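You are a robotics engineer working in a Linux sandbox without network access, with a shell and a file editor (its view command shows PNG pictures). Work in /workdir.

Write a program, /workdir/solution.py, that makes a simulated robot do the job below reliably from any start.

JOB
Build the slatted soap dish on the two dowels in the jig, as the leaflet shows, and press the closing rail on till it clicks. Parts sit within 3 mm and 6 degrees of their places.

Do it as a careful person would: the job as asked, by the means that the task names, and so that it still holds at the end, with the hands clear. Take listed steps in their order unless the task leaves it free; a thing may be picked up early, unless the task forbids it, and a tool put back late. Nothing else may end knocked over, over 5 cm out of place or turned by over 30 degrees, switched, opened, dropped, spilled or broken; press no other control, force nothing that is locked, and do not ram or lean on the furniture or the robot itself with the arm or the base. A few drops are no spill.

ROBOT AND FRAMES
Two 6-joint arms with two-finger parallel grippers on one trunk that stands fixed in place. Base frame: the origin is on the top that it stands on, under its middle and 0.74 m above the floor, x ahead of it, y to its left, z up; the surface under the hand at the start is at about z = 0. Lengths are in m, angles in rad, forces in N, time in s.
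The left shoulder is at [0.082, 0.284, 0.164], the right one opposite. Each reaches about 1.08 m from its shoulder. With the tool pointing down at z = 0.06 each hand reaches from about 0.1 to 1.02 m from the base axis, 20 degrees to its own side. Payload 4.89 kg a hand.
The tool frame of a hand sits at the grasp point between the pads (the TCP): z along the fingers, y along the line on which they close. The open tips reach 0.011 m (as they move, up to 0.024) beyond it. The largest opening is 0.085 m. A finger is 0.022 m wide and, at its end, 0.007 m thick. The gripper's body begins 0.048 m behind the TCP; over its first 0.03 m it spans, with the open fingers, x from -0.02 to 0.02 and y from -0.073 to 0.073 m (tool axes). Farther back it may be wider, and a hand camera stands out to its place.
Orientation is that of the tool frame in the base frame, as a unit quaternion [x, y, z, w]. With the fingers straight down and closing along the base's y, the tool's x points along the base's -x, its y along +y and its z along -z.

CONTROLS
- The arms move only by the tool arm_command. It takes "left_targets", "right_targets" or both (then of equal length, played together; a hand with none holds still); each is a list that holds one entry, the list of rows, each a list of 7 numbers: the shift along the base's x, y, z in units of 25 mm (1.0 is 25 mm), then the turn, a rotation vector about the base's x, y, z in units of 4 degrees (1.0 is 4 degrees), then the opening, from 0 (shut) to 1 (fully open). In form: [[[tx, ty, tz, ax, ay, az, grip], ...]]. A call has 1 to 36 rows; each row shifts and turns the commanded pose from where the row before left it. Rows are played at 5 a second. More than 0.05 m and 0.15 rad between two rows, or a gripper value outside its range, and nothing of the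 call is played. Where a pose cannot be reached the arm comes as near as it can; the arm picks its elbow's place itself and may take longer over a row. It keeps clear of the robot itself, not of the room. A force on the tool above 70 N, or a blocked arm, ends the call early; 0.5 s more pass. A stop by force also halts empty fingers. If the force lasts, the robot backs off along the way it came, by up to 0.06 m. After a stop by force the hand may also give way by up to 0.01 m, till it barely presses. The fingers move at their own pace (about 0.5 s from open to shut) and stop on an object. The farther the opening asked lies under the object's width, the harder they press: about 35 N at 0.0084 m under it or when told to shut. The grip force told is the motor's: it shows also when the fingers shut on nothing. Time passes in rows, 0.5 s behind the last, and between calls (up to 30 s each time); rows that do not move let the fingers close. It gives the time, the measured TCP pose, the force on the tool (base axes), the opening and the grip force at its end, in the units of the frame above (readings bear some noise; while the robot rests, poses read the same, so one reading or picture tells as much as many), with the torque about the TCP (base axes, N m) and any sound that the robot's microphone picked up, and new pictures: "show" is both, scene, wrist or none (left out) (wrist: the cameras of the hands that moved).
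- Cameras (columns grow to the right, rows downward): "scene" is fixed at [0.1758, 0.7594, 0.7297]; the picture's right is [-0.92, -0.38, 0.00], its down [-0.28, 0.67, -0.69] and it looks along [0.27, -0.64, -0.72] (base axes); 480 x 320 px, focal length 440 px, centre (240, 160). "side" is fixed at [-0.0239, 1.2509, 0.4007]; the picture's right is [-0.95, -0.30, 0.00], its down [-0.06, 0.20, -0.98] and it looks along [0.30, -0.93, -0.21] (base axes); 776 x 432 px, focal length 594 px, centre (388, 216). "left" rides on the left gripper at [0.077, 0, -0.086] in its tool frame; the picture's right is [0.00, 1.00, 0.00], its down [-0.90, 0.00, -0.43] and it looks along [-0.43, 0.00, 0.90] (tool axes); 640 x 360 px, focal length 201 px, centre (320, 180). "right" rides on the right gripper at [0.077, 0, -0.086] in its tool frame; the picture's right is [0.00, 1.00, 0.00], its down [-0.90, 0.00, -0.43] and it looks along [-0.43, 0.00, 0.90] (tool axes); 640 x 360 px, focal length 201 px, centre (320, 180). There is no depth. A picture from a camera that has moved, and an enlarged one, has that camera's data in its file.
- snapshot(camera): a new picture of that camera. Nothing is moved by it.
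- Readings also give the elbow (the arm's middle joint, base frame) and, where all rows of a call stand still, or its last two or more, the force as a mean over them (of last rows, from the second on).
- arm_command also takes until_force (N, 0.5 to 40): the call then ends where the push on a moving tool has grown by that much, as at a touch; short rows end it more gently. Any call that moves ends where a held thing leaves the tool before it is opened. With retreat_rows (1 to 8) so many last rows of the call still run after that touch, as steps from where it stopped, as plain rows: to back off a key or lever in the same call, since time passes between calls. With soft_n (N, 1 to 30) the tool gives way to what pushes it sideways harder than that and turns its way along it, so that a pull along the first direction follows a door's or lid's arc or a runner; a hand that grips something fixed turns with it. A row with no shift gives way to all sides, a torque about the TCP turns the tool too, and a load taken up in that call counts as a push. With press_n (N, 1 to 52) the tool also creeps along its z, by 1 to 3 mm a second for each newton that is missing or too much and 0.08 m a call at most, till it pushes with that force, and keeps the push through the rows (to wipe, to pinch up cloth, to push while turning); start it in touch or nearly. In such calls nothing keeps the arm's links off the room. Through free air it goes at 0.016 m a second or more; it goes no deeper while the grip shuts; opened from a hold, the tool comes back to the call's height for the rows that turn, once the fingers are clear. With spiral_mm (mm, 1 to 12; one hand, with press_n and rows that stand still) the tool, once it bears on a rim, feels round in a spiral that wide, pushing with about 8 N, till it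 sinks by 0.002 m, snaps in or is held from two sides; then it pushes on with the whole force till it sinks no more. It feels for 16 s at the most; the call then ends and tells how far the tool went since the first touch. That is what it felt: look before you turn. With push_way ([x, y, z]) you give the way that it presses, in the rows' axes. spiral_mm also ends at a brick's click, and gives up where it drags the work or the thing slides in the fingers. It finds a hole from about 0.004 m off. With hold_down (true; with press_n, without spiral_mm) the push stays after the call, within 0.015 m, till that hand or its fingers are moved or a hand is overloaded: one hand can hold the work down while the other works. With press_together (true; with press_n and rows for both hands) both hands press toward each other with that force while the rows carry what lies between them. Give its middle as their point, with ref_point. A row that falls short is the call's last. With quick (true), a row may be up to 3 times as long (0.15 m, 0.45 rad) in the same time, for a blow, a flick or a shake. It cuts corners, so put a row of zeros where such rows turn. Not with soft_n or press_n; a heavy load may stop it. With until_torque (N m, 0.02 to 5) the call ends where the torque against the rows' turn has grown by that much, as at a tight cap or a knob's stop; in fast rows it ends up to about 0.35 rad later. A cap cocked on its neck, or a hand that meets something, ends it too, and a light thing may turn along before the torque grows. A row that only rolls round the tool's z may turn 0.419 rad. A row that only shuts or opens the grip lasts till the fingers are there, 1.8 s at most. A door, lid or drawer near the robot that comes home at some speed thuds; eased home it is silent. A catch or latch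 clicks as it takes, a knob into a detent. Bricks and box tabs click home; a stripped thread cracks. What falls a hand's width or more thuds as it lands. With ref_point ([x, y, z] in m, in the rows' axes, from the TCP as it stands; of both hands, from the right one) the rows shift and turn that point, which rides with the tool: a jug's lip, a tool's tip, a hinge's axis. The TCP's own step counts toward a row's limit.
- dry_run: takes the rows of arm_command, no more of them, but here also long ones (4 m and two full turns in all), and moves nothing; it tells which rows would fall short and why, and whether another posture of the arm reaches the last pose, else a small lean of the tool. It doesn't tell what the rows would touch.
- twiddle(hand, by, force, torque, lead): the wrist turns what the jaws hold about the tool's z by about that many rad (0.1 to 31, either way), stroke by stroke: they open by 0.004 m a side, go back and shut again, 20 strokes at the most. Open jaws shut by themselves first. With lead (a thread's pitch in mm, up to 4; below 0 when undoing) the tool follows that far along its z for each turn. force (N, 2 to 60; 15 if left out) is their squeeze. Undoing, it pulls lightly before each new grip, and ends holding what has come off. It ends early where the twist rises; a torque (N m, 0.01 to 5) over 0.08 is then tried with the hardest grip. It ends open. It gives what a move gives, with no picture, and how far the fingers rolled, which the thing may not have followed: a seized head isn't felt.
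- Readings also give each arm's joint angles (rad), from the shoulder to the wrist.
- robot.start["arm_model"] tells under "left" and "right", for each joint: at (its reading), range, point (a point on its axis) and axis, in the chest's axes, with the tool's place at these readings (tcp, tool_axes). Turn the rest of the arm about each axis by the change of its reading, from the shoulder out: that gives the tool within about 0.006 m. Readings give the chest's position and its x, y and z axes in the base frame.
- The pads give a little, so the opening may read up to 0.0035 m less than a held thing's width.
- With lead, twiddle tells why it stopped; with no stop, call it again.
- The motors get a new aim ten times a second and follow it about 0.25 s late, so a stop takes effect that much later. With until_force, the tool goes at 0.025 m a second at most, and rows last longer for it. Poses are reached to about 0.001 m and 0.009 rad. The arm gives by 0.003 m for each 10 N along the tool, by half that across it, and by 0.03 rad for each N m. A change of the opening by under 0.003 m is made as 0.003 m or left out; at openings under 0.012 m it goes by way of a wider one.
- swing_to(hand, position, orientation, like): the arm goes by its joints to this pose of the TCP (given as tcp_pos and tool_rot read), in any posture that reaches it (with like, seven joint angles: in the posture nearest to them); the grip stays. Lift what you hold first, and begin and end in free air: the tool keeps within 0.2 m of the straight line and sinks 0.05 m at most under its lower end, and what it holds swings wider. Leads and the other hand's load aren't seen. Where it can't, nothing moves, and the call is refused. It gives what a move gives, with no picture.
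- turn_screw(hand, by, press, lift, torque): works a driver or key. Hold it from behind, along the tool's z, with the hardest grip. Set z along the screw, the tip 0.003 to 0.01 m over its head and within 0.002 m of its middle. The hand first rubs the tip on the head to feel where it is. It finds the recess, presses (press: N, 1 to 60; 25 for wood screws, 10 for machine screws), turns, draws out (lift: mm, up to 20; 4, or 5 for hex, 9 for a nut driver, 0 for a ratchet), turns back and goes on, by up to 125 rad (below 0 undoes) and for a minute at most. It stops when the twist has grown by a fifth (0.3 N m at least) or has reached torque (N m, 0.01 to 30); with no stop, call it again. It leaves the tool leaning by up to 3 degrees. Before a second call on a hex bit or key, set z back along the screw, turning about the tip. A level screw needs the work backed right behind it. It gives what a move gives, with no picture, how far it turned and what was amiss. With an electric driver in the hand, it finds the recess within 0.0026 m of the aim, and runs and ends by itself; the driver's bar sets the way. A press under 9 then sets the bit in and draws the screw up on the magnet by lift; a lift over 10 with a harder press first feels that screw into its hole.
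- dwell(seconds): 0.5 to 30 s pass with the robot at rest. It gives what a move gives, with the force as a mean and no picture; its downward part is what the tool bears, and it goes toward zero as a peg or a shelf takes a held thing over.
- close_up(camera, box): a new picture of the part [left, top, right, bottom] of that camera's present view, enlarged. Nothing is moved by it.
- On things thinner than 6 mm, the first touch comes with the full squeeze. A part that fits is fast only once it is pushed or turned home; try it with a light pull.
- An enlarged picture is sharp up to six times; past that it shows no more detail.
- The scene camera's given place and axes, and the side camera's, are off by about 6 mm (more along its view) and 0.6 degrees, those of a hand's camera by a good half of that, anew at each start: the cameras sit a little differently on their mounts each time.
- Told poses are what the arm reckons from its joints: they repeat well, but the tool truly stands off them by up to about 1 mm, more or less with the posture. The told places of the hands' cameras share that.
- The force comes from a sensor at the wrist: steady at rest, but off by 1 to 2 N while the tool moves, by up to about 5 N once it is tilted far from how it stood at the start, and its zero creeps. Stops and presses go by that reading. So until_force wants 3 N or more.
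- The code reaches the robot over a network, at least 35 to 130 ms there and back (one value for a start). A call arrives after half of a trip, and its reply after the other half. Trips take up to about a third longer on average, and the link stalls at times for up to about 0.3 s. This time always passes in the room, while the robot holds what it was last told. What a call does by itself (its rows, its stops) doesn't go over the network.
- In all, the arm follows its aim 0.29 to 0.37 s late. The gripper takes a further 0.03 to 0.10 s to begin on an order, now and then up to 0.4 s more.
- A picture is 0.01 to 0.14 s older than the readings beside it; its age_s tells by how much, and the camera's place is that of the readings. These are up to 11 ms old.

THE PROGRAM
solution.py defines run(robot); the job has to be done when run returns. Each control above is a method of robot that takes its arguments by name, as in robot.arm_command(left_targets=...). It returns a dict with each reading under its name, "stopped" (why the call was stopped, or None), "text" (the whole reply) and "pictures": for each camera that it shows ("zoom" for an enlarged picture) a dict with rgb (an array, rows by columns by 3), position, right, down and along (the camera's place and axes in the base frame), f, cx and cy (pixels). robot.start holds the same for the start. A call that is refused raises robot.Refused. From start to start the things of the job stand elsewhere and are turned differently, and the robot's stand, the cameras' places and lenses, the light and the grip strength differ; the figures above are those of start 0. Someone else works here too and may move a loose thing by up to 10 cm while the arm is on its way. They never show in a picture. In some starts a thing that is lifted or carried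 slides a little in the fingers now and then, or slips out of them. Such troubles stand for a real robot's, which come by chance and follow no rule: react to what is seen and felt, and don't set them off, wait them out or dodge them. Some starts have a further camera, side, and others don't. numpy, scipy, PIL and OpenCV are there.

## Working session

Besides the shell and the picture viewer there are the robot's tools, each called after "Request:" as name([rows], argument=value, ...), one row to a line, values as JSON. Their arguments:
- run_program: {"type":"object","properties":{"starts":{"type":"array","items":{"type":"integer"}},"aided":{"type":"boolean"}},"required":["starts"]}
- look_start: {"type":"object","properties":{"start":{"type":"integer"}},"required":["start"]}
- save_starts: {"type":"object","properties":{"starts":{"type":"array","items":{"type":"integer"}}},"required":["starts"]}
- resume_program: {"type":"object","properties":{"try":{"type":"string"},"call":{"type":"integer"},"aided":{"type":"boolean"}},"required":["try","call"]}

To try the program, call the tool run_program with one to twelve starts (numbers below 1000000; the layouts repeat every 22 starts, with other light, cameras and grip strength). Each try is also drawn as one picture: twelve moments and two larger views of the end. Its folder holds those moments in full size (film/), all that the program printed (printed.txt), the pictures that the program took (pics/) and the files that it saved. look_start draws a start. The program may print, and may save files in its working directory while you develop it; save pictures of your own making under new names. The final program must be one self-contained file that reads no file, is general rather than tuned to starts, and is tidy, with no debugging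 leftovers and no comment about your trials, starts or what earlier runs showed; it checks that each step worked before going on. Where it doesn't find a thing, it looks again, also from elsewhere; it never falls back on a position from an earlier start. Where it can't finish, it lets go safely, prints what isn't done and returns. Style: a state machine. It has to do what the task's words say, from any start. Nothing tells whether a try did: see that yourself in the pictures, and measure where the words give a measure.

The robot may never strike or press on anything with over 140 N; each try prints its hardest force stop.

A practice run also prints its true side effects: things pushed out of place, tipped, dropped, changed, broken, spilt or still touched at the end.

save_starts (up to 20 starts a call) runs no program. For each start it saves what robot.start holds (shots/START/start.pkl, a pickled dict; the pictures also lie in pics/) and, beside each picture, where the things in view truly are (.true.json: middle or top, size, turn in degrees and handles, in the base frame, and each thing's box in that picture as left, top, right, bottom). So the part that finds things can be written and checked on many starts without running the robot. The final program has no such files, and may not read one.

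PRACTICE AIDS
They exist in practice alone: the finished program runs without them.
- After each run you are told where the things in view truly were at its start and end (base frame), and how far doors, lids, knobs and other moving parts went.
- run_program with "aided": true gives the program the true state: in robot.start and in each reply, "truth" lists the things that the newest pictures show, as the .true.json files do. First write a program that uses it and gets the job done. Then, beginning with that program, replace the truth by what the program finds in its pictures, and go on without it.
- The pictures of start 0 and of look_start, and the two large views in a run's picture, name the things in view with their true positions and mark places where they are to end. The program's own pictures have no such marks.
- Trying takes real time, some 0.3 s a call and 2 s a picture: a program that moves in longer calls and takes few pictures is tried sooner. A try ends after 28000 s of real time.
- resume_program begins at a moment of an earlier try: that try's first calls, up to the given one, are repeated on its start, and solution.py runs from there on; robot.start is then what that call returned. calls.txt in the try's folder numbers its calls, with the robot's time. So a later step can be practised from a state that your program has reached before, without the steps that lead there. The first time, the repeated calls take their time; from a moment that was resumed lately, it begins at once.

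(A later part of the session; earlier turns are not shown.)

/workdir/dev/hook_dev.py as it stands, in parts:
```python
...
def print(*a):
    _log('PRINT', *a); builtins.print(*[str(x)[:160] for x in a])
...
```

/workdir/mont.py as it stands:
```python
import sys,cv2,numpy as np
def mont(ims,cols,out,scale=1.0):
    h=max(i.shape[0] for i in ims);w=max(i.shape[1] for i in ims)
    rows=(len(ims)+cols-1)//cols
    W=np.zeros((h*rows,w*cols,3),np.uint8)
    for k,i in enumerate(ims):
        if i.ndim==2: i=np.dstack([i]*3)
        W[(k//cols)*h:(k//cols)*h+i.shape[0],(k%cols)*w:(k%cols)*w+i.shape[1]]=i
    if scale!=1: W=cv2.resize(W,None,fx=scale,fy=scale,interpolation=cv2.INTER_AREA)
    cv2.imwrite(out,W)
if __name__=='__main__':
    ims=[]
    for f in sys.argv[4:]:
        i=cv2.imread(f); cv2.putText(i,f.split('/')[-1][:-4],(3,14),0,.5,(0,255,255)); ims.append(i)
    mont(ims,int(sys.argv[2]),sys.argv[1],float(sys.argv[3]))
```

Request:
run_program(starts=[154,155,156,157,159,160,161,162,163,164,165,202])

```text
start 154: the program ran to its end; ended at 528 s after 345 calls; force stops 0; side effects: none; picture: runs/032_start154/film.png
truly, at the start (base frame, m): spacer ring middle [0.26, 0.006, 0.005], turned -118.0 degrees; spacer ring middle [0.345, -0.055, 0.005], turned 82.0 degrees; dish slat middle [0.204, 0.193, 0.004], turned -124.0 degrees; spacer ring middle [0.449, 0.156, 0.005], turned 40.0 degrees; spacer ring middle [0.394, 0.112, 0.005], turned -3.0 degrees; dish slat middle [0.07, 0.215, 0.004], turned -85.0 degrees; spacer ring middle [0.408, 0.193, 0.005], turned 75.0 degrees; spacer ring middle [0.218, 0.057, 0.005], turned 61.0 degrees; dish slat middle [0.302, 0.321, 0.004], turned -80.0 degrees; spacer ring middle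 [0.288, -0.058, 0.005], turned -123.0 degrees; spacer ring middle [0.155, 0.043, 0.005], turned 119.0 degrees; dish slat middle [0.435, 0.295, 0.004], turned 121.0 degrees; spacer ring middle [0.183, -0.127, 0.005], turned -33.0 degrees; spacer ring middle [0.389, -0.172, 0.005], turned -5.0 degrees; closing rail middle [0.457, 0.005, 0.006], turned -63.0 degrees; leaflet middle [0.614, 0.141, 0.133], turned -89.0 degrees
truly, at the end (base frame, m): spacer ring middle [0.328, 0.159, 0.043], turned -22.0 degrees; spacer ring middle [0.329, 0.159, 0.061], turned 171.0 degrees; dish slat middle [0.328, 0.119, 0.034], turned 90.0 degrees; spacer ring middle [0.329, 0.079, 0.061], turned 68.0 degrees; spacer ring middle [0.328, 0.159, 0.025], turned 155.0 degrees; dish slat middle [0.328, 0.119, 0.087], turned -90.0 degrees; spacer ring middle [0.328, 0.079, 0.043], turned 90.0 degrees; spacer ring middle [0.328, 0.079, 0.025], turned 72.0 degrees; dish slat middle [0.329, 0.12, 0.069], turned -90.0 degrees; spacer ring middle [0.328, 0.159, 0.078], turned -33.0 degrees; spacer ring middle [0.328, 0.079, 0.078], turned 94.0 degrees; dish slat middle [0.328, 0.119, 0.052], turned 90.0 degrees; spacer ring middle [0.329, 0.16, 0.096], turned 61.0 degrees; spacer ring middle [0.329, 0.08, 0.096], turned 84.0 degrees; closing rail middle [0.328, 0.12, 0.109], turned -90.0 degrees; dowelled rail middle [0.328, 0.12, 0.059], turned -90.0 degrees
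the soap dish is built

start 155: the program ran to its end; ended at 585 s after 348 calls; force stops 0; side effects: none; picture: runs/032_start155/film.png
truly, at the start (base frame, m): spacer ring middle [0.317, -0.065, 0.005], turned -164.0 degrees; spacer ring middle [0.208, 0.019, 0.005], turned -50.0 degrees; dish slat middle [0.429, 0.427, 0.004], turned 90.0 degrees; spacer ring middle [0.396, -0.061, 0.005], turned 67.0 degrees; spacer ring middle [0.31, -0.147, 0.005], turned -23.0 degrees; dish slat middle [0.458, 0.147, 0.004], turned -99.0 degrees; spacer ring middle [0.161, 0.06, 0.005], turned 127.0 degrees; spacer ring middle [0.183, 0.159, 0.005], turned 119.0 degrees; dish slat middle [0.261, 0.111, 0.004], turned -114.0 degrees; spacer ring middle [0.424, 0.06, 0.005], turned -86.0 degrees; spacer ring middle [0.257, -0.036, 0.005], turned 1.0 degrees; dish slat middle [0.433, 0.265, 0.004], turned 147.0 degrees; spacer ring middle [0.457, -0.085, 0.005], turned -74.0 degrees; spacer ring middle [0.445, 0.022, 0.005], turned 31.0 degrees; closing rail middle [0.251, 0.323, 0.006], turned -3.0 degrees; leaflet middle [0.618, 0.148, 0.133], turned -91.0 degrees
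truly, at the end (base frame, m): spacer ring middle [0.329, 0.08, 0.061], turned -147.0 degrees; spacer ring middle [0.329, 0.08, 0.025], turned -52.0 degrees; dish slat middle [0.329, 0.119, 0.087], turned 90.0 degrees; spacer ring middle [0.329, 0.079, 0.078], turned 67.0 degrees; spacer ring middle [0.328, 0.16, 0.096], turned 68.0 degrees; dish slat middle [0.329, 0.12, 0.069], turned 90.0 degrees; spacer ring middle [0.329, 0.08, 0.043], turned 124.0 degrees; spacer ring middle [0.329, 0.159, 0.025], turned 110.0 degrees; dish slat middle [0.329, 0.119, 0.034], turned 90.0 degrees; spacer ring middle [0.329, 0.159, 0.078], turned -24.0 degrees; spacer ring middle [0.329, 0.16, 0.043], turned 91.0 degrees; dish slat middle [0.329, 0.12, 0.052], turned 90.0 degrees; spacer ring middle [0.328, 0.08, 0.096], turned -51.0 degrees; spacer ring middle [0.328, 0.16, 0.061], turned 127.0 degrees; closing rail middle [0.328, 0.12, 0.109], turned -90.0 degrees; dowelled rail middle [0.328, 0.12, 0.059], turned -90.0 degrees
the soap dish is built

start 156: the program ran to its end; ended at 564 s after 354 calls; force stops 0; side effects: none; picture: runs/032_start156/film.png
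truly, at the start (base frame, m): spacer ring middle [0.282, -0.082, 0.005], turned 91.0 degrees; spacer ring middle [0.339, -0.158, 0.005], turned -179.0 degrees; dish slat middle [0.076, 0.229, 0.004], turned 118.0 degrees; spacer ring middle [0.445, -0.145, 0.005], turned 9.0 degrees; spacer ring middle [0.25, -0.027, 0.005], turned -162.0 degrees; dish slat middle [0.256, 0.293, 0.004], turned 172.0 degrees; spacer ring middle [0.428, 0.148, 0.005], turned -150.0 degrees; spacer ring middle [0.464, 0.096, 0.005], turned -106.0 degrees; dish slat middle [0.229, 0.112, 0.004], turned -141.0 degrees; spacer ring middle [0.123, 0.02, 0.005], turned 81.0 degrees; spacer ring middle [0.137, -0.025, 0.005], turned 52.0 degrees; dish slat middle [0.375, 0.404, 0.004], turned -36.0 degrees; spacer ring middle [0.495, -0.124, 0.005], turned -62.0 degrees; spacer ring middle [0.325, -0.036, 0.005], turned 59.0 degrees; closing rail middle [0.373, 0.263, 0.006], turned -80.0 degrees; leaflet middle [0.627, 0.076, 0.133], turned -91.0 degrees
truly, at the end (base frame, m): spacer ring middle [0.329, 0.16, 0.061], turned -179.0 degrees; spacer ring middle [0.328, 0.16, 0.096], turned -89.0 degrees; dish slat middle [0.329, 0.119, 0.087], turned 90.0 degrees; spacer ring middle [0.328, 0.08, 0.061], turned 10.0 degrees; spacer ring middle [0.329, 0.08, 0.043], turned -158.0 degrees; dish slat middle [0.329, 0.119, 0.069], turned 90.0 degrees; spacer ring middle [0.329, 0.16, 0.043], turned -83.0 degrees; spacer ring middle [0.328, 0.16, 0.025], turned -129.0 degrees; dish slat middle [0.329, 0.119, 0.034], turned 90.0 degrees; spacer ring middle [0.329, 0.16, 0.078], turned 167.0 degrees; spacer ring middle [0.328, 0.08, 0.078], turned 54.0 degrees; dish slat middle [0.329,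 0.12, 0.052], turned -90.0 degrees; spacer ring middle [0.328, 0.08, 0.096], turned -72.0 degrees; spacer ring middle [0.328, 0.079, 0.025], turned 53.0 degrees; closing rail middle [0.328, 0.12, 0.109], turned -90.0 degrees; dowelled rail middle [0.328, 0.12, 0.059], turned -90.0 degrees
the soap dish is built

start 157: the program ran to its end; ended at 583 s after 382 calls; force stops 0; side effects: none; picture: runs/032_start157/film.png
truly, at the start (base frame, m): spacer ring middle [0.361, 0.205, 0.005], turned -22.0 degrees; spacer ring middle [0.236, -0.038, 0.005], turned 154.0 degrees; dish slat middle [0.21, 0.445, 0.004], turned -154.0 degrees; spacer ring middle [0.357, 0.353, 0.005], turned 84.0 degrees; spacer ring middle [0.194, 0.03, 0.005], turned -175.0 degrees; dish slat middle [0.081, 0.26, 0.004], turned -29.0 degrees; spacer ring middle [0.39, 0.279, 0.005], turned -39.0 degrees; spacer ring middle [0.362, 0.073, 0.005], turned -97.0 degrees; dish slat middle [0.308, 0.392, 0.004], turned -103.0 degrees; spacer ring middle [0.369, 0.125, 0.005], turned -162.0 degrees; spacer ring middle [0.404, 0.193, 0.005], turned 12.0 degrees; dish slat middle [0.472, 0.452, 0.004], turned -81.0 degrees; spacer ring middle [0.319, 0.008, 0.005], turned -177.0 degrees; closing rail middle [0.177, 0.124, 0.006], turned 84.0 degrees; leaflet middle [0.583, 0.161, 0.133], turned -89.0 degrees; dowelled rail middle [0.278, 0.17, 0.059], turned -90.0 degrees
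truly, at the end (base frame, m): spacer ring middle [0.278, 0.21, 0.078], turned 127.0 degrees; spacer ring middle [0.278, 0.21, 0.096], turned -113.0 degrees; dish slat middle [0.278, 0.17, 0.069], turned 90.0 degrees; spacer ring middle [0.278, 0.129, 0.078], turned 84.0 degrees; spacer ring middle [0.278, 0.209, 0.043], turned -83.0 degrees; dish slat middle [0.278, 0.17, 0.087], turned -90.0 degrees; spacer ring middle [0.278, 0.13, 0.025], turned -35.0 degrees; spacer ring middle [0.278, 0.209, 0.025], turned -101.0 degrees; dish slat middle [0.278, 0.17, 0.034], turned -90.0 degrees; spacer ring middle [0.279, 0.21, 0.061], turned -165.0 degrees; spacer ring middle [0.279, 0.13, 0.061], turned 42.0 degrees; dish slat middle [0.279, 0.17, 0.052], turned -90.0 degrees; spacer ring middle [0.278, 0.13, 0.043], turned -176.0 degrees; spacer ring middle [0.279, 0.13, 0.096], turned -85.0 degrees; closing rail middle [0.278, 0.17, 0.109], turned -90.0 degrees; dowelled rail middle [0.278, 0.17, 0.059], turned -90.0 degrees
pick_up, part 7: the fingers did not close on the ring
the soap dish is built

start 159: the program ran to its end; ended at 617 s after 407 calls; force stops 0; side effects: none; picture: runs/032_start159/film.png
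truly, at the start (base frame, m): spacer ring middle [0.311, -0.118, 0.005], turned -57.0 degrees; spacer ring middle [0.442, -0.178, 0.005], turned 53.0 degrees; dish slat middle [0.167, 0.271, 0.004], turned 124.0 degrees; spacer ring middle [0.298, 0.186, 0.005], turned -136.0 degrees; dish slat middle [0.002, 0.169, 0.004], turned -64.0 degrees; spacer ring middle [0.177, -0.163, 0.005], turned -53.0 degrees; dish slat middle [0.253, 0.297, 0.004], turned 83.0 degrees; spacer ring middle [0.363, 0.25, 0.005], turned -148.0 degrees; spacer ring middle [0.274, -0.106, 0.005], turned -108.0 degrees; dish slat middle [0.351, 0.386, 0.004], turned -1.0 degrees; spacer ring middle [0.389, -0.103, 0.005], turned 131.0 degrees; closing rail middle [0.325, -0.013, 0.006], turned -80.0 degrees; leaflet middle [0.521, 0.063, 0.133], turned -88.0 degrees; display soap middle [0.538, 0.395, 0.037], turned -81.0 degrees; finished soap dish middle [0.538, 0.395, 0.013], turned -84.0 degrees; letter a block middle [0.266, -0.276, 0.02], turned -90.0 degrees
truly, at the end (base frame, m): spacer ring middle [0.228, 0.109, 0.061], turned 20.0 degrees; spacer ring middle [0.228, 0.03, 0.096], turned 97.0 degrees; dish slat middle [0.228, 0.069, 0.087], turned 90.0 degrees; spacer ring middle [0.229, 0.029, 0.025], turned -136.0 degrees; dish slat middle [0.229, 0.069, 0.034], turned -90.0 degrees; spacer ring middle [0.228, 0.109, 0.078], turned 37.0 degrees; dish slat middle [0.228, 0.07, 0.069], turned -90.0 degrees; spacer ring middle [0.229, 0.03, 0.061], turned -176.0 degrees; spacer ring middle [0.229, 0.03, 0.043], turned -114.0 degrees; dish slat middle [0.229, 0.069, 0.052], turned -90.0 degrees; spacer ring middle [0.228, 0.03, 0.078], turned 131.0 degrees; spacer ring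 middle [0.228, 0.109, 0.096], turned -44.0 degrees; closing rail middle [0.228, 0.07, 0.109], turned -90.0 degrees; dowelled rail middle [0.228, 0.07, 0.059], turned -90.0 degrees; leaflet middle [0.521, 0.063, 0.133], turned -88.0 degrees; leaflet middle [0.522, -0.55, 0.133], turned -90.0 degrees
pick_up, part 5: the fingers did not close on the ring
pick_up, part 14: stopped in row 4 (left hand): the held thing left the tool; the commanded pose is now the measured one
the soap dish is built

start 160: the program ran to its end; ended at 568 s after 357 calls; force stops 0; side effects: none; picture: runs/032_start160/film.png
truly, at the start (base frame, m): spacer ring middle [0.28, -0.099, 0.005], turned 143.0 degrees; spacer ring middle [0.298, 0.074, 0.005], turned 115.0 degrees; dish slat middle [0.091, 0.287, 0.004], turned -62.0 degrees; spacer ring middle [0.343, 0.053, 0.005], turned -104.0 degrees; spacer ring middle [0.37, -0.019, 0.005], turned -39.0 degrees; dish slat middle [0.392, 0.349, 0.004], turned 100.0 degrees; spacer ring middle [0.26, -0.152, 0.005], turned 126.0 degrees; spacer ring middle [0.209, 0.204, 0.005], turned 59.0 degrees; dish slat middle [0.242, 0.311, 0.004], turned -87.0 degrees; spacer ring middle [0.309, -0.154, 0.005], turned 25.0 degrees; spacer ring middle [0.379, 0.055, 0.005], turned 79.0 degrees; dish slat middle [0.326, 0.241, 0.004], turned -100.0 degrees; spacer ring middle [0.17, -0.059, 0.005], turned -135.0 degrees; spacer ring middle [0.211, -0.103, 0.005], turned -96.0 degrees; closing rail middle [0.009, 0.156, 0.006], turned -155.0 degrees; leaflet middle [0.522, -0.55, 0.133], turned -90.0 degrees
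truly, at the end (base frame, m): spacer ring middle [0.228, 0.109, 0.061], turned -126.0 degrees; spacer ring middle [0.228, 0.109, 0.078], turned -79.0 degrees; dish slat middle [0.228, 0.07, 0.069], turned -90.0 degrees; spacer ring middle [0.228, 0.11, 0.096], turned 46.0 degrees; spacer ring middle [0.229, 0.029, 0.025], turned -39.0 degrees; dish slat middle [0.228, 0.07, 0.052], turned 90.0 degrees; spacer ring middle [0.229, 0.03, 0.061], turned 125.0 degrees; spacer ring middle [0.228, 0.109, 0.043], turned 172.0 degrees; dish slat middle [0.228, 0.069, 0.087], turned -90.0 degrees; spacer ring middle [0.228, 0.029, 0.078], turned 24.0 degrees; spacer ring middle [0.228, 0.03, 0.096], turned 89.0 degrees; dish slat middle [0.228, 0.069, 0.034], turned 90.0 degrees; spacer ring middle [0.228, 0.109, 0.025], turned -135.0 degrees; spacer ring middle [0.228, 0.029, 0.043], turned -96.0 degrees; closing rail middle [0.228, 0.07, 0.109], turned 90.0 degrees; dowelled rail middle [0.228, 0.07, 0.059], turned -90.0 degrees
the soap dish is built

start 161: the program ran to its end; ended at 582 s after 384 calls; force stops 0; side effects: none; picture: runs/032_start161/film.png
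truly, at the start (base frame, m): spacer ring middle [0.35, -0.065, 0.005], turned 98.0 degrees; spacer ring middle [0.217, 0.162, 0.005], turned -127.0 degrees; dish slat middle [0.223, 0.249, 0.004], turned 40.0 degrees; spacer ring middle [0.41, 0.166, 0.005], turned 58.0 degrees; spacer ring middle [0.387, -0.068, 0.005], turned -79.0 degrees; dish slat middle [0.449, 0.398, 0.004], turned 175.0 degrees; spacer ring middle [0.317, -0.028, 0.005], turned -127.0 degrees; spacer ring middle [0.435, 0.1, 0.005], turned -110.0 degrees; dish slat middle [0.34, 0.352, 0.004], turned -97.0 degrees; spacer ring middle [0.391, 0.081, 0.005], turned -137.0 degrees; spacer ring middle [0.29, 0.01, 0.005], turned -161.0 degrees; dish slat middle [0.087, 0.271, 0.004], turned 169.0 degrees; spacer ring middle [0.369, -0.137, 0.005], turned -34.0 degrees; spacer ring middle [0.444, 0.011, 0.005], turned 76.0 degrees; closing rail middle [0.254, -0.107, 0.006], turned -76.0 degrees; leaflet middle [0.6, 0.144, 0.133], turned -93.0 degrees
truly, at the end (base frame, m): spacer ring middle [0.328, 0.079, 0.078], turned 100.0 degrees; spacer ring middle [0.328, 0.16, 0.043], turned -34.0 degrees; dish slat middle [0.329, 0.119, 0.069], turned -90.0 degrees; spacer ring middle [0.328, 0.16, 0.061], turned 178.0 degrees; spacer ring middle [0.328, 0.159, 0.096], turned 16.0 degrees; dish slat middle [0.329, 0.12, 0.034], turned 90.0 degrees; spacer ring middle [0.328, 0.08, 0.061], turned -112.0 degrees; spacer ring middle [0.329, 0.08, 0.096], turned -156.0 degrees; dish slat middle [0.328, 0.12, 0.052], turned 90.0 degrees; spacer ring middle [0.328, 0.16, 0.025], turned 20.0 degrees; spacer ring middle [0.328, 0.08, 0.025], turned 162.0 degrees; dish slat middle [0.328, 0.119,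 0.087], turned 90.0 degrees; spacer ring middle [0.328, 0.159, 0.078], turned 57.0 degrees; spacer ring middle [0.328, 0.08, 0.043], turned 58.0 degrees; closing rail middle [0.328, 0.12, 0.109], turned -90.0 degrees; dowelled rail middle [0.328, 0.12, 0.059], turned -90.0 degrees
the soap dish is built

start 162: the program ran to its end; ended at 704 s after 607 calls; force stops 0; side effects: none; picture: runs/032_start162/film.png
truly, at the start (base frame, m): spacer ring middle [0.367, -0.049, 0.005], turned 164.0 degrees; spacer ring middle [0.531, -0.083, 0.005], turned 160.0 degrees; dish slat middle [0.459, 0.272, 0.004], turned 63.0 degrees; spacer ring middle [0.075, 0.097, 0.005], turned 84.0 degrees; spacer ring middle [0.237, 0.156, 0.005], turned -6.0 degrees; dish slat middle [0.17, 0.428, 0.004], turned -67.0 degrees; spacer ring middle [0.268, 0.1, 0.005], turned -81.0 degrees; spacer ring middle [0.222, 0.229, 0.005], turned 157.0 degrees; dish slat middle [0.299, 0.39, 0.004], turned -77.0 degrees; spacer ring middle [0.377, 0.405, 0.005], turned 97.0 degrees; spacer ring middle [0.139, 0.186, 0.005], turned 155.0 degrees; dish slat middle [0.449, 0.504, 0.004], turned -54.0 degrees; spacer ring middle [0.395, 0.163, 0.005], turned -120.0 degrees; spacer ring middle [0.457, -0.033, 0.005], turned 179.0 degrees; closing rail middle [0.39, 0.052, 0.006], turned -147.0 degrees; leaflet middle [0.628, 0.247, 0.133], turned -92.0 degrees
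truly, at the end (base frame, m): spacer ring middle [0.328, 0.259, 0.061], turned -113.0 degrees; spacer ring middle [0.329, 0.18, 0.078], turned 159.0 degrees; dish slat middle [0.328, 0.22, 0.069], turned -90.0 degrees; spacer ring middle [0.329, 0.18, 0.061], turned 83.0 degrees; spacer ring middle [0.329, 0.18, 0.025], turned -25.0 degrees; dish slat middle [0.329, 0.22, 0.087], turned -90.0 degrees; spacer ring middle [0.329, 0.26, 0.043], turned -83.0 degrees; spacer ring middle [0.328, 0.26, 0.096], turned -113.0 degrees; dish slat middle [0.329, 0.22, 0.034], turned -90.0 degrees; spacer ring middle [0.329, 0.18, 0.043], turned 99.0 degrees; spacer ring middle [0.328, 0.18, 0.096], turned -158.0 degrees; dish slat middle [0.329, 0.22, 0.052], turned -90.0 degrees; spacer ring middle [0.329, 0.259, 0.025], turned 45.0 degrees; spacer ring middle [0.329, 0.26, 0.078], turned -92.0 degrees; closing rail middle [0.328, 0.22, 0.109], turned -90.0 degrees; dowelled rail middle [0.328, 0.22, 0.059], turned -90.0 degrees
pick_up, part 4: the fingers did not close on the ring
the ring has slid in the fingers
aim, part 15: stopped in row 20 (left hand): the held thing left the tool; the commanded pose is now the measured one
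the soap dish is built

start 163: the program ran to its end; ended at 593 s after 387 calls; force stops 0; side effects: none; picture: runs/032_start163/film.png
truly, at the start (base frame, m): spacer ring middle [0.302, -0.105, 0.005], turned 120.0 degrees; spacer ring middle [0.315, -0.147, 0.005], turned 86.0 degrees; dish slat middle [0.203, 0.393, 0.004], turned 133.0 degrees; spacer ring middle [0.153, -0.104, 0.005], turned -25.0 degrees; spacer ring middle [0.245, -0.062, 0.005], turned 95.0 degrees; dish slat middle [0.119, 0.093, 0.004], turned -63.0 degrees; spacer ring middle [0.412, 0.12, 0.005], turned -14.0 degrees; spacer ring middle [0.401, -0.115, 0.005], turned -63.0 degrees; dish slat middle [0.23, 0.258, 0.004], turned 143.0 degrees; spacer ring middle [0.106, -0.201, 0.005], turned -89.0 degrees; spacer ring middle [0.262, -0.121, 0.005], turned 95.0 degrees; dish slat middle [0.406, 0.239, 0.004], turned 102.0 degrees; spacer ring middle [0.347, 0.16, 0.005], turned -119.0 degrees; spacer ring middle [0.183, 0.068, 0.005], turned 90.0 degrees; closing rail middle [0.359, 0.016, 0.006], turned 57.0 degrees; display soap middle [0.588, 0.395, 0.037], turned -81.0 degrees
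truly, at the end (base frame, m): spacer ring middle [0.278, 0.109, 0.078], turned -156.0 degrees; spacer ring middle [0.278, 0.03, 0.078], turned 86.0 degrees; dish slat middle [0.278, 0.069, 0.087], turned 90.0 degrees; spacer ring middle [0.278, 0.11, 0.061], turned 66.0 degrees; spacer ring middle [0.278, 0.03, 0.043], turned 81.0 degrees; dish slat middle [0.278, 0.07, 0.034], turned -90.0 degrees; spacer ring middle [0.278, 0.03, 0.025], turned -17.0 degrees; spacer ring middle [0.278, 0.11, 0.096], turned 21.0 degrees; dish slat middle [0.278, 0.07, 0.069], turned 90.0 degrees; spacer ring middle [0.278, 0.03, 0.096], turned -90.0 degrees; spacer ring middle [0.278, 0.03, 0.061], turned 96.0 degrees; dish slat middle [0.278, 0.07, 0.052], turned 90.0 degrees; spacer ring middle [0.278, 0.11, 0.043], turned 36.0 degrees; spacer ring middle [0.278, 0.109, 0.025], turned 80.0 degrees; closing rail middle [0.278, 0.07, 0.109], turned -90.0 degrees; dowelled rail middle [0.278, 0.07, 0.059], turned -90.0 degrees
pick_up, part 1: the fingers did not close on the ring
the soap dish is built

start 164: the program ran to its end; ended at 525 s after 341 calls; force stops 0; side effects: none; picture: runs/032_start164/film.png
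truly, at the start (base frame, m): spacer ring middle [0.13, 0.063, 0.005], turned -7.0 degrees; spacer ring middle [0.209, -0.06, 0.005], turned -64.0 degrees; dish slat middle [0.262, 0.238, 0.004], turned 80.0 degrees; spacer ring middle [0.219, 0.147, 0.005], turned 97.0 degrees; spacer ring middle [0.241, -0.217, 0.005], turned 115.0 degrees; dish slat middle [0.155, 0.282, 0.004], turned 57.0 degrees; spacer ring middle [0.141, -0.078, 0.005], turned -116.0 degrees; spacer ring middle [0.268, -0.177, 0.005], turned 61.0 degrees; dish slat middle [0.303, 0.42, 0.004], turned -28.0 degrees; spacer ring middle [0.388, -0.109, 0.005], turned 10.0 degrees; spacer ring middle [0.297, -0.077, 0.005], turned 107.0 degrees; dish slat middle [0.384, 0.199, 0.004], turned 131.0 degrees; spacer ring middle [0.225, -0.165, 0.005], turned 73.0 degrees; spacer ring middle [0.169, 0.063, 0.005], turned -71.0 degrees; closing rail middle [0.378, 0.015, 0.006], turned 69.0 degrees; leaflet middle [0.572, 0.07, 0.133], turned -90.0 degrees
truly, at the end (base frame, m): spacer ring middle [0.279, 0.109, 0.043], turned 24.0 degrees; dish slat middle [0.279, 0.07, 0.034], turned 90.0 degrees; spacer ring middle [0.278, 0.109, 0.025], turned 98.0 degrees; spacer ring middle [0.278, 0.03, 0.096], turned 174.0 degrees; dish slat middle [0.278, 0.07, 0.087], turned 90.0 degrees; spacer ring middle [0.278, 0.109, 0.096], turned 174.0 degrees; dish slat middle [0.279, 0.069, 0.069], turned -90.0 degrees; spacer ring middle [0.278, 0.109, 0.078], turned 101.0 degrees; spacer ring middle [0.279, 0.11, 0.061], turned -132.0 degrees; dish slat middle [0.279, 0.069, 0.052], turned 90.0 degrees; spacer ring middle [0.279, 0.03, 0.078], turned 69.0 degrees; spacer ring middle [0.278, 0.029, 0.025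], turned -49.0 degrees; closing rail middle [0.278, 0.07, 0.109], turned -90.0 degrees; dowelled rail middle [0.278, 0.07, 0.059], turned -90.0 degrees; leaflet middle [0.572, 0.07, 0.133], turned -90.0 degrees; letter holder middle [0.288, -0.755, 0.008], turned -90.0 degrees
the soap dish is built

start 165: the program ran to its end; ended at 599 s after 381 calls; force stops 0; side effects: none; picture: runs/032_start165/film.png
truly, at the start (base frame, m): spacer ring middle [0.244, 0.123, 0.005], turned -170.0 degrees; spacer ring middle [0.392, 0.001, 0.005], turned -143.0 degrees; dish slat middle [0.239, 0.382, 0.004], turned -123.0 degrees; spacer ring middle [0.291, 0.198, 0.005], turned -162.0 degrees; spacer ring middle [0.496, -0.207, 0.005], turned -29.0 degrees; dish slat middle [0.371, 0.258, 0.004], turned -83.0 degrees; spacer ring middle [0.396, 0.154, 0.005], turned 64.0 degrees; spacer ring middle [0.42, 0.102, 0.005], turned -130.0 degrees; dish slat middle [0.464, 0.129, 0.004], turned 83.0 degrees; spacer ring middle [0.319, -0.097, 0.005], turned -148.0 degrees; spacer ring middle [0.262, -0.079, 0.005], turned -172.0 degrees; dish slat middle [0.447, 0.282, 0.004], turned 72.0 degrees; spacer ring middle [0.249, -0.017, 0.005], turned 92.0 degrees; spacer ring middle [0.437, -0.105, 0.005], turned -55.0 degrees; closing rail middle [0.17, 0.172, 0.006], turned 173.0 degrees; display soap middle [0.638, 0.395, 0.037], turned -81.0 degrees
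truly, at the end (base frame, m): spacer ring middle [0.329, 0.03, 0.061], turned -165.0 degrees; spacer ring middle [0.328, 0.11, 0.025], turned -158.0 degrees; dish slat middle [0.328, 0.07, 0.087], turned 90.0 degrees; spacer ring middle [0.329, 0.11, 0.061], turned -34.0 degrees; spacer ring middle [0.328, 0.029, 0.096], turned -35.0 degrees; dish slat middle [0.328, 0.07, 0.034], turned -90.0 degrees; spacer ring middle [0.329, 0.11, 0.096], turned -148.0 degrees; spacer ring middle [0.328, 0.11, 0.078], turned 21.0 degrees; dish slat middle [0.329, 0.07, 0.069], turned -90.0 degrees; spacer ring middle [0.328, 0.03, 0.043], turned -153.0 degrees; spacer ring middle [0.328, 0.11, 0.043], turned -171.0 degrees; dish slat middle [0.329, 0.07, 0.052], turned -90.0 degrees; spacer ring middle [0.329, 0.03, 0.025], turned 94.0 degrees; spacer ring middle [0.329, 0.03, 0.078], turned -56.0 degrees; closing rail middle [0.328, 0.07, 0.109], turned 90.0 degrees; dowelled rail middle [0.328, 0.07, 0.059], turned -90.0 degrees
aim, part 4: stopped in row 1 (left hand): the held thing left the tool; the commanded pose is now the measured one
pick_up, part 8: the fingers did not close on the ring
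the soap dish is built

start 202: the program ran to its end; ended at 627 s after 419 calls; force stops 0; side effects: none; picture: runs/032_start202/film.png
truly, at the start (base frame, m): spacer ring middle [0.043, 0.058, 0.005], turned 3.0 degrees; spacer ring middle [0.133, 0.035, 0.005], turned 20.0 degrees; dish slat middle [0.248, -0.11, 0.004], turned 176.0 degrees; spacer ring middle [0.196, -0.169, 0.005], turned -28.0 degrees; spacer ring middle [0.319, 0.122, 0.005], turned -83.0 degrees; dish slat middle [0.108, 0.18, 0.004], turned 31.0 degrees; spacer ring middle [0.302, 0.04, 0.005], turned -136.0 degrees; spacer ring middle [0.091, 0.054, 0.005], turned -92.0 degrees; dish slat middle [0.236, 0.249, 0.004], turned -92.0 degrees; spacer ring middle [0.269, -0.062, 0.005], turned -121.0 degrees; spacer ring middle [0.174, -0.014, 0.005], turned -179.0 degrees; dish slat middle [0.264, 0.412, 0.004], turned 85.0 degrees; spacer ring middle [0.321, -0.207, 0.005], turned 51.0 degrees; spacer ring middle [0.118, -0.102, 0.005], turned 83.0 degrees; closing rail middle [0.377, 0.173, 0.006], turned 108.0 degrees; leaflet middle [0.522, 0.07, 0.133], turned -90.0 degrees
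truly, at the end (base frame, m): spacer ring middle [0.228, 0.11, 0.096], turned 128.0 degrees; spacer ring middle [0.229, 0.029, 0.025], turned 23.0 degrees; dish slat middle [0.229, 0.07, 0.034], turned 90.0 degrees; spacer ring middle [0.228, 0.029, 0.078], turned -20.0 degrees; spacer ring middle [0.229, 0.11, 0.043], turned 36.0 degrees; dish slat middle [0.228, 0.069, 0.069], turned -90.0 degrees; spacer ring middle [0.228, 0.11, 0.078], turned 8.0 degrees; spacer ring middle [0.229, 0.03, 0.043], turned -92.0 degrees; dish slat middle [0.229, 0.07, 0.052], turned 90.0 degrees; spacer ring middle [0.229, 0.029, 0.061], turned -84.0 degrees; spacer ring middle [0.229, 0.11, 0.025], turned -178.0 degrees; dish slat middle [0.228, 0.07, 0.087], turned -90.0 degrees; spacer ring middle [0.228, 0.03, 0.096], turned 52.0 degrees; spacer ring middle [0.228, 0.109, 0.061], turned 160.0 degrees; closing rail middle [0.228, 0.07, 0.109], turned 90.0 degrees; dowelled rail middle [0.228, 0.07, 0.059], turned -90.0 degrees
pick_up, part 6: the fingers did not close on the slat
the soap dish is built
```

```bash
cd /workdir; ls runs/032_start159/film runs/032_start164/film | tr '\n' ' '; echo; for s in 159 164; do ls runs/032_start$s/pics | grep png | tail -4 | tr '\n' ' '; echo; tail -8 runs/032_start$s/calls.txt | cut -c1-200; done; cmp solution.py runs/032_start164/solution.py && echo same
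```

```text
runs/032_start159/film: 00_0s.png 01_36s.png 02_75s.png 03_99s.png 04_127s.png 05_159s.png 06_218s.png 07_270s.png 08_334s.png 09_414s.png 10_511s.png 11_617s.png  runs/032_start164/film: 00_0s.png 01_37s.png 02_74s.png 03_90s.png 04_117s.png 05_148s.png 06_190s.png 07_238s.png 08_297s.png 09_350s.png 10_434s.png 11_525s.png 
428_zoom.png 431_zoom.png 435_zoom.png 438_zoom.png 
400 606.1 s arm_command
401 607.0 s arm_command
402 608.4 s arm_command
403 610.9 s arm_command
404 613.5 s arm_command
405 614.5 s arm_command
406 615.4 s arm_command
407 616.7 s arm_command
359_zoom.png 362_zoom.png 366_zoom.png 369_zoom.png 
334 514.2 s arm_command
335 515.1 s arm_command
336 516.5 s arm_command
337 518.9 s arm_command
338 521.6 s arm_command
339 522.4 s arm_command
340 523.3 s arm_command
341 524.6 s arm_command
same
```

View /workdir/runs/032_start164/film.png

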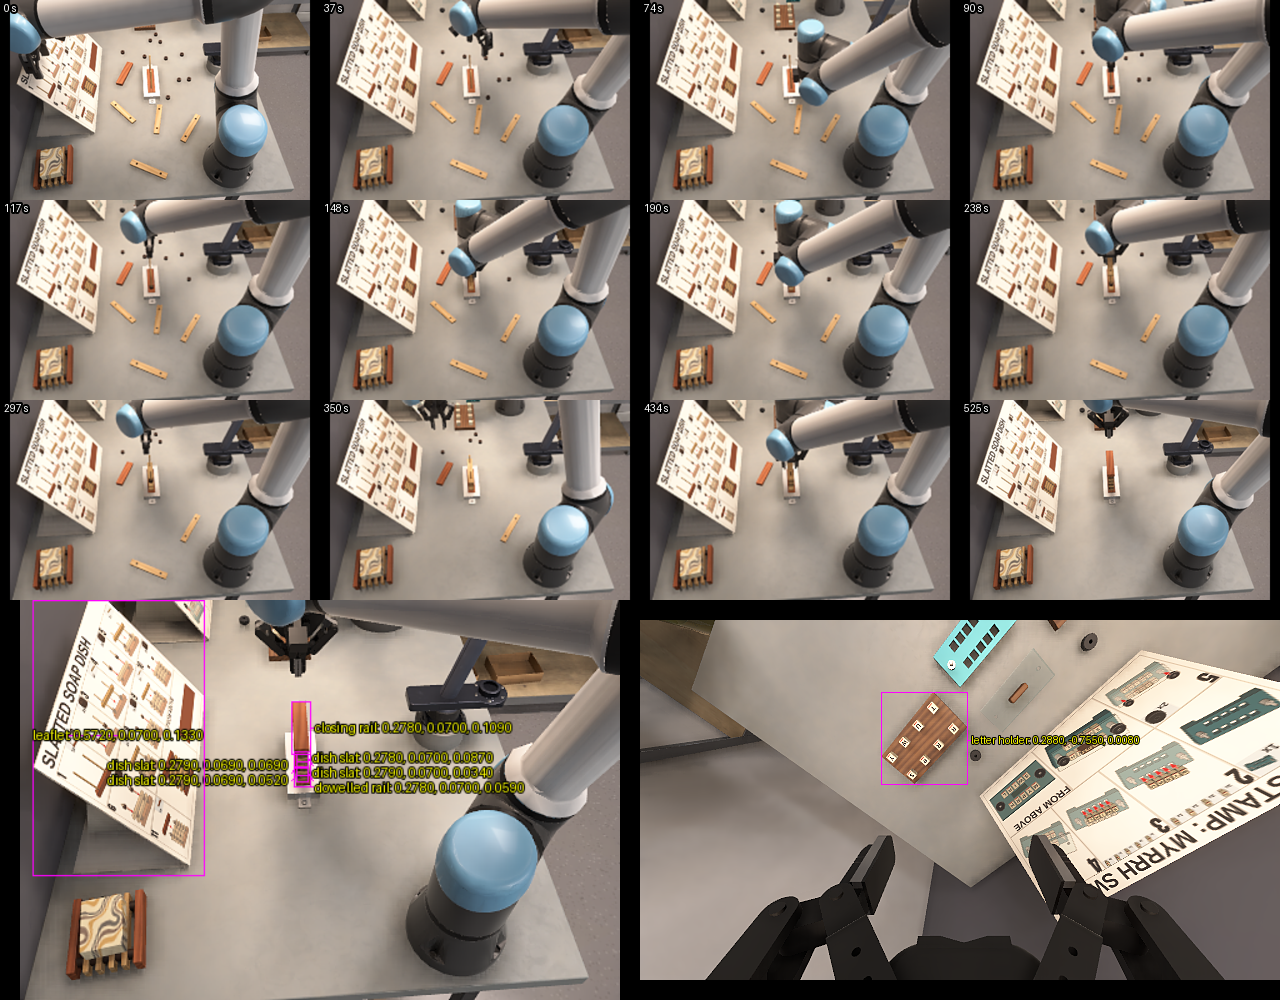

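View /workdir/runs/032_start155/film.png

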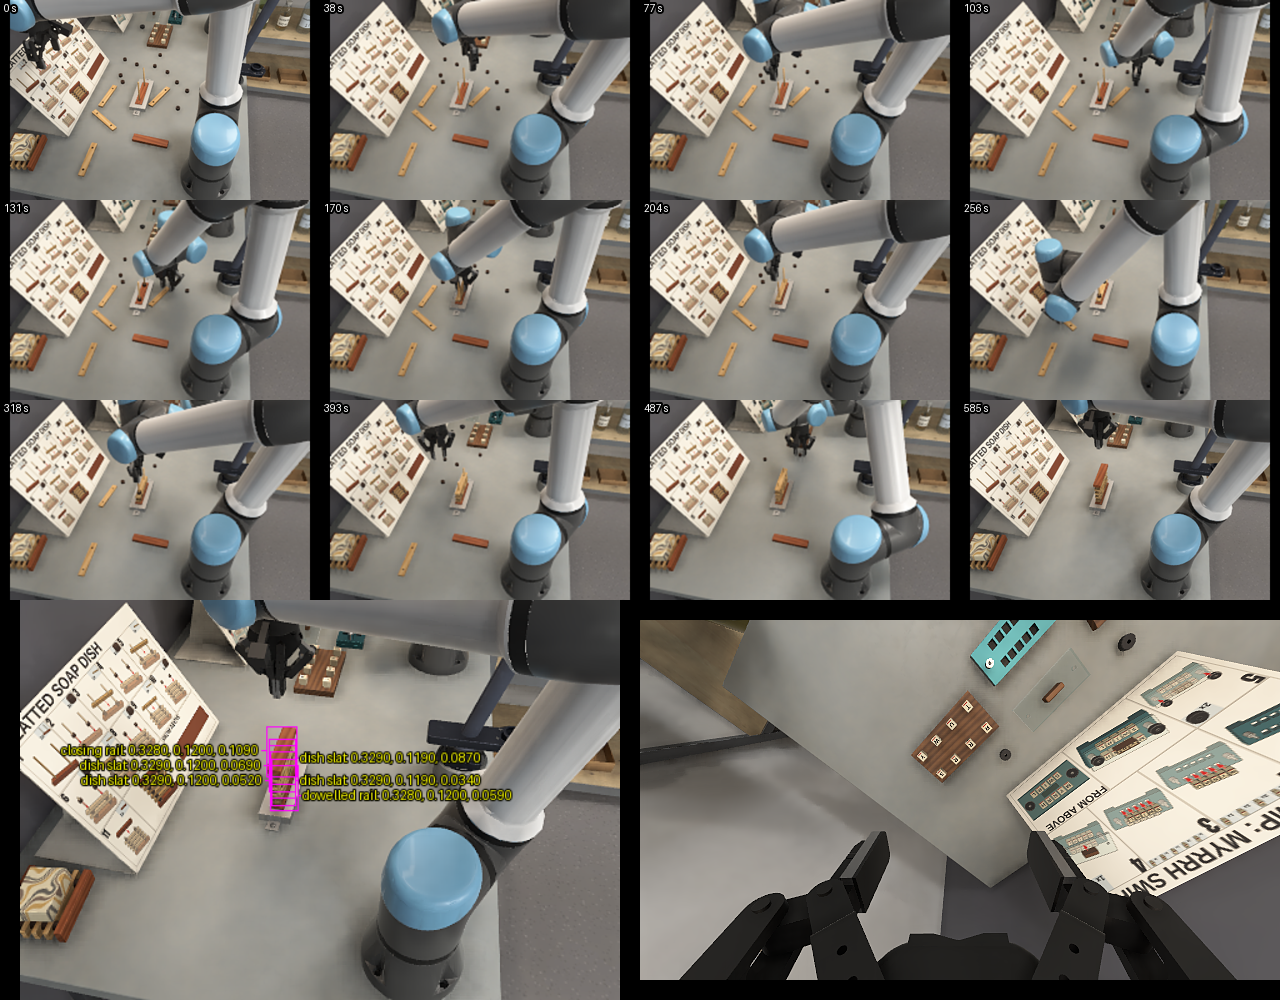

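```bash
cd /workdir; cat > /tmp/chk.py <<'EOF'
import sys,glob,json,cv2,numpy as np
sys.path.insert(0,'/workdir')
from mont import mont
ims=[]
for s,J in ((159,(0.228,0.07)),(164,(0.278,0.07))):
    F=sorted(glob.glob(f'/workdir/runs/032_start{s}/pics/*_zoom.png'),key=lambda f:int(f.split('/')[-1].split('_')[0]))
    sel=[]
    for f in F[20:]:
        c=json.load(open(f[:-4]+'.json')); p=np.array(c['position'])
        if abs(p[0]-(J[0]-0.077))<0.005 and abs(abs(p[1]-J[1])-0.04)<0.005 and p[2]>0.22: sel.append(f)
    print(s,len(sel),[f.split('/')[-1] for f in sel])
    for f in sel:
        im=cv2.imread(f); im=cv2.resize(im[:,140:500],(240,240)); cv2.putText(im,f"{s} {f.split('/')[-1][:3]}",(3,14),0,.5,(0,255,255)); ims.append(im)
mont(ims,5,'/tmp/m.png',1)
EOF
python3 /tmp/chk.py
```

```text
159 10 ['063_zoom.png', '084_zoom.png', '132_zoom.png', '178_zoom.png', '222_zoom.png', '241_zoom.png', '301_zoom.png', '319_zoom.png', '376_zoom.png', '428_zoom.png']
164 10 ['068_zoom.png', '092_zoom.png', '140_zoom.png', '160_zoom.png', '205_zoom.png', '223_zoom.png', '267_zoom.png', '285_zoom.png', '341_zoom.png', '359_zoom.png']
```

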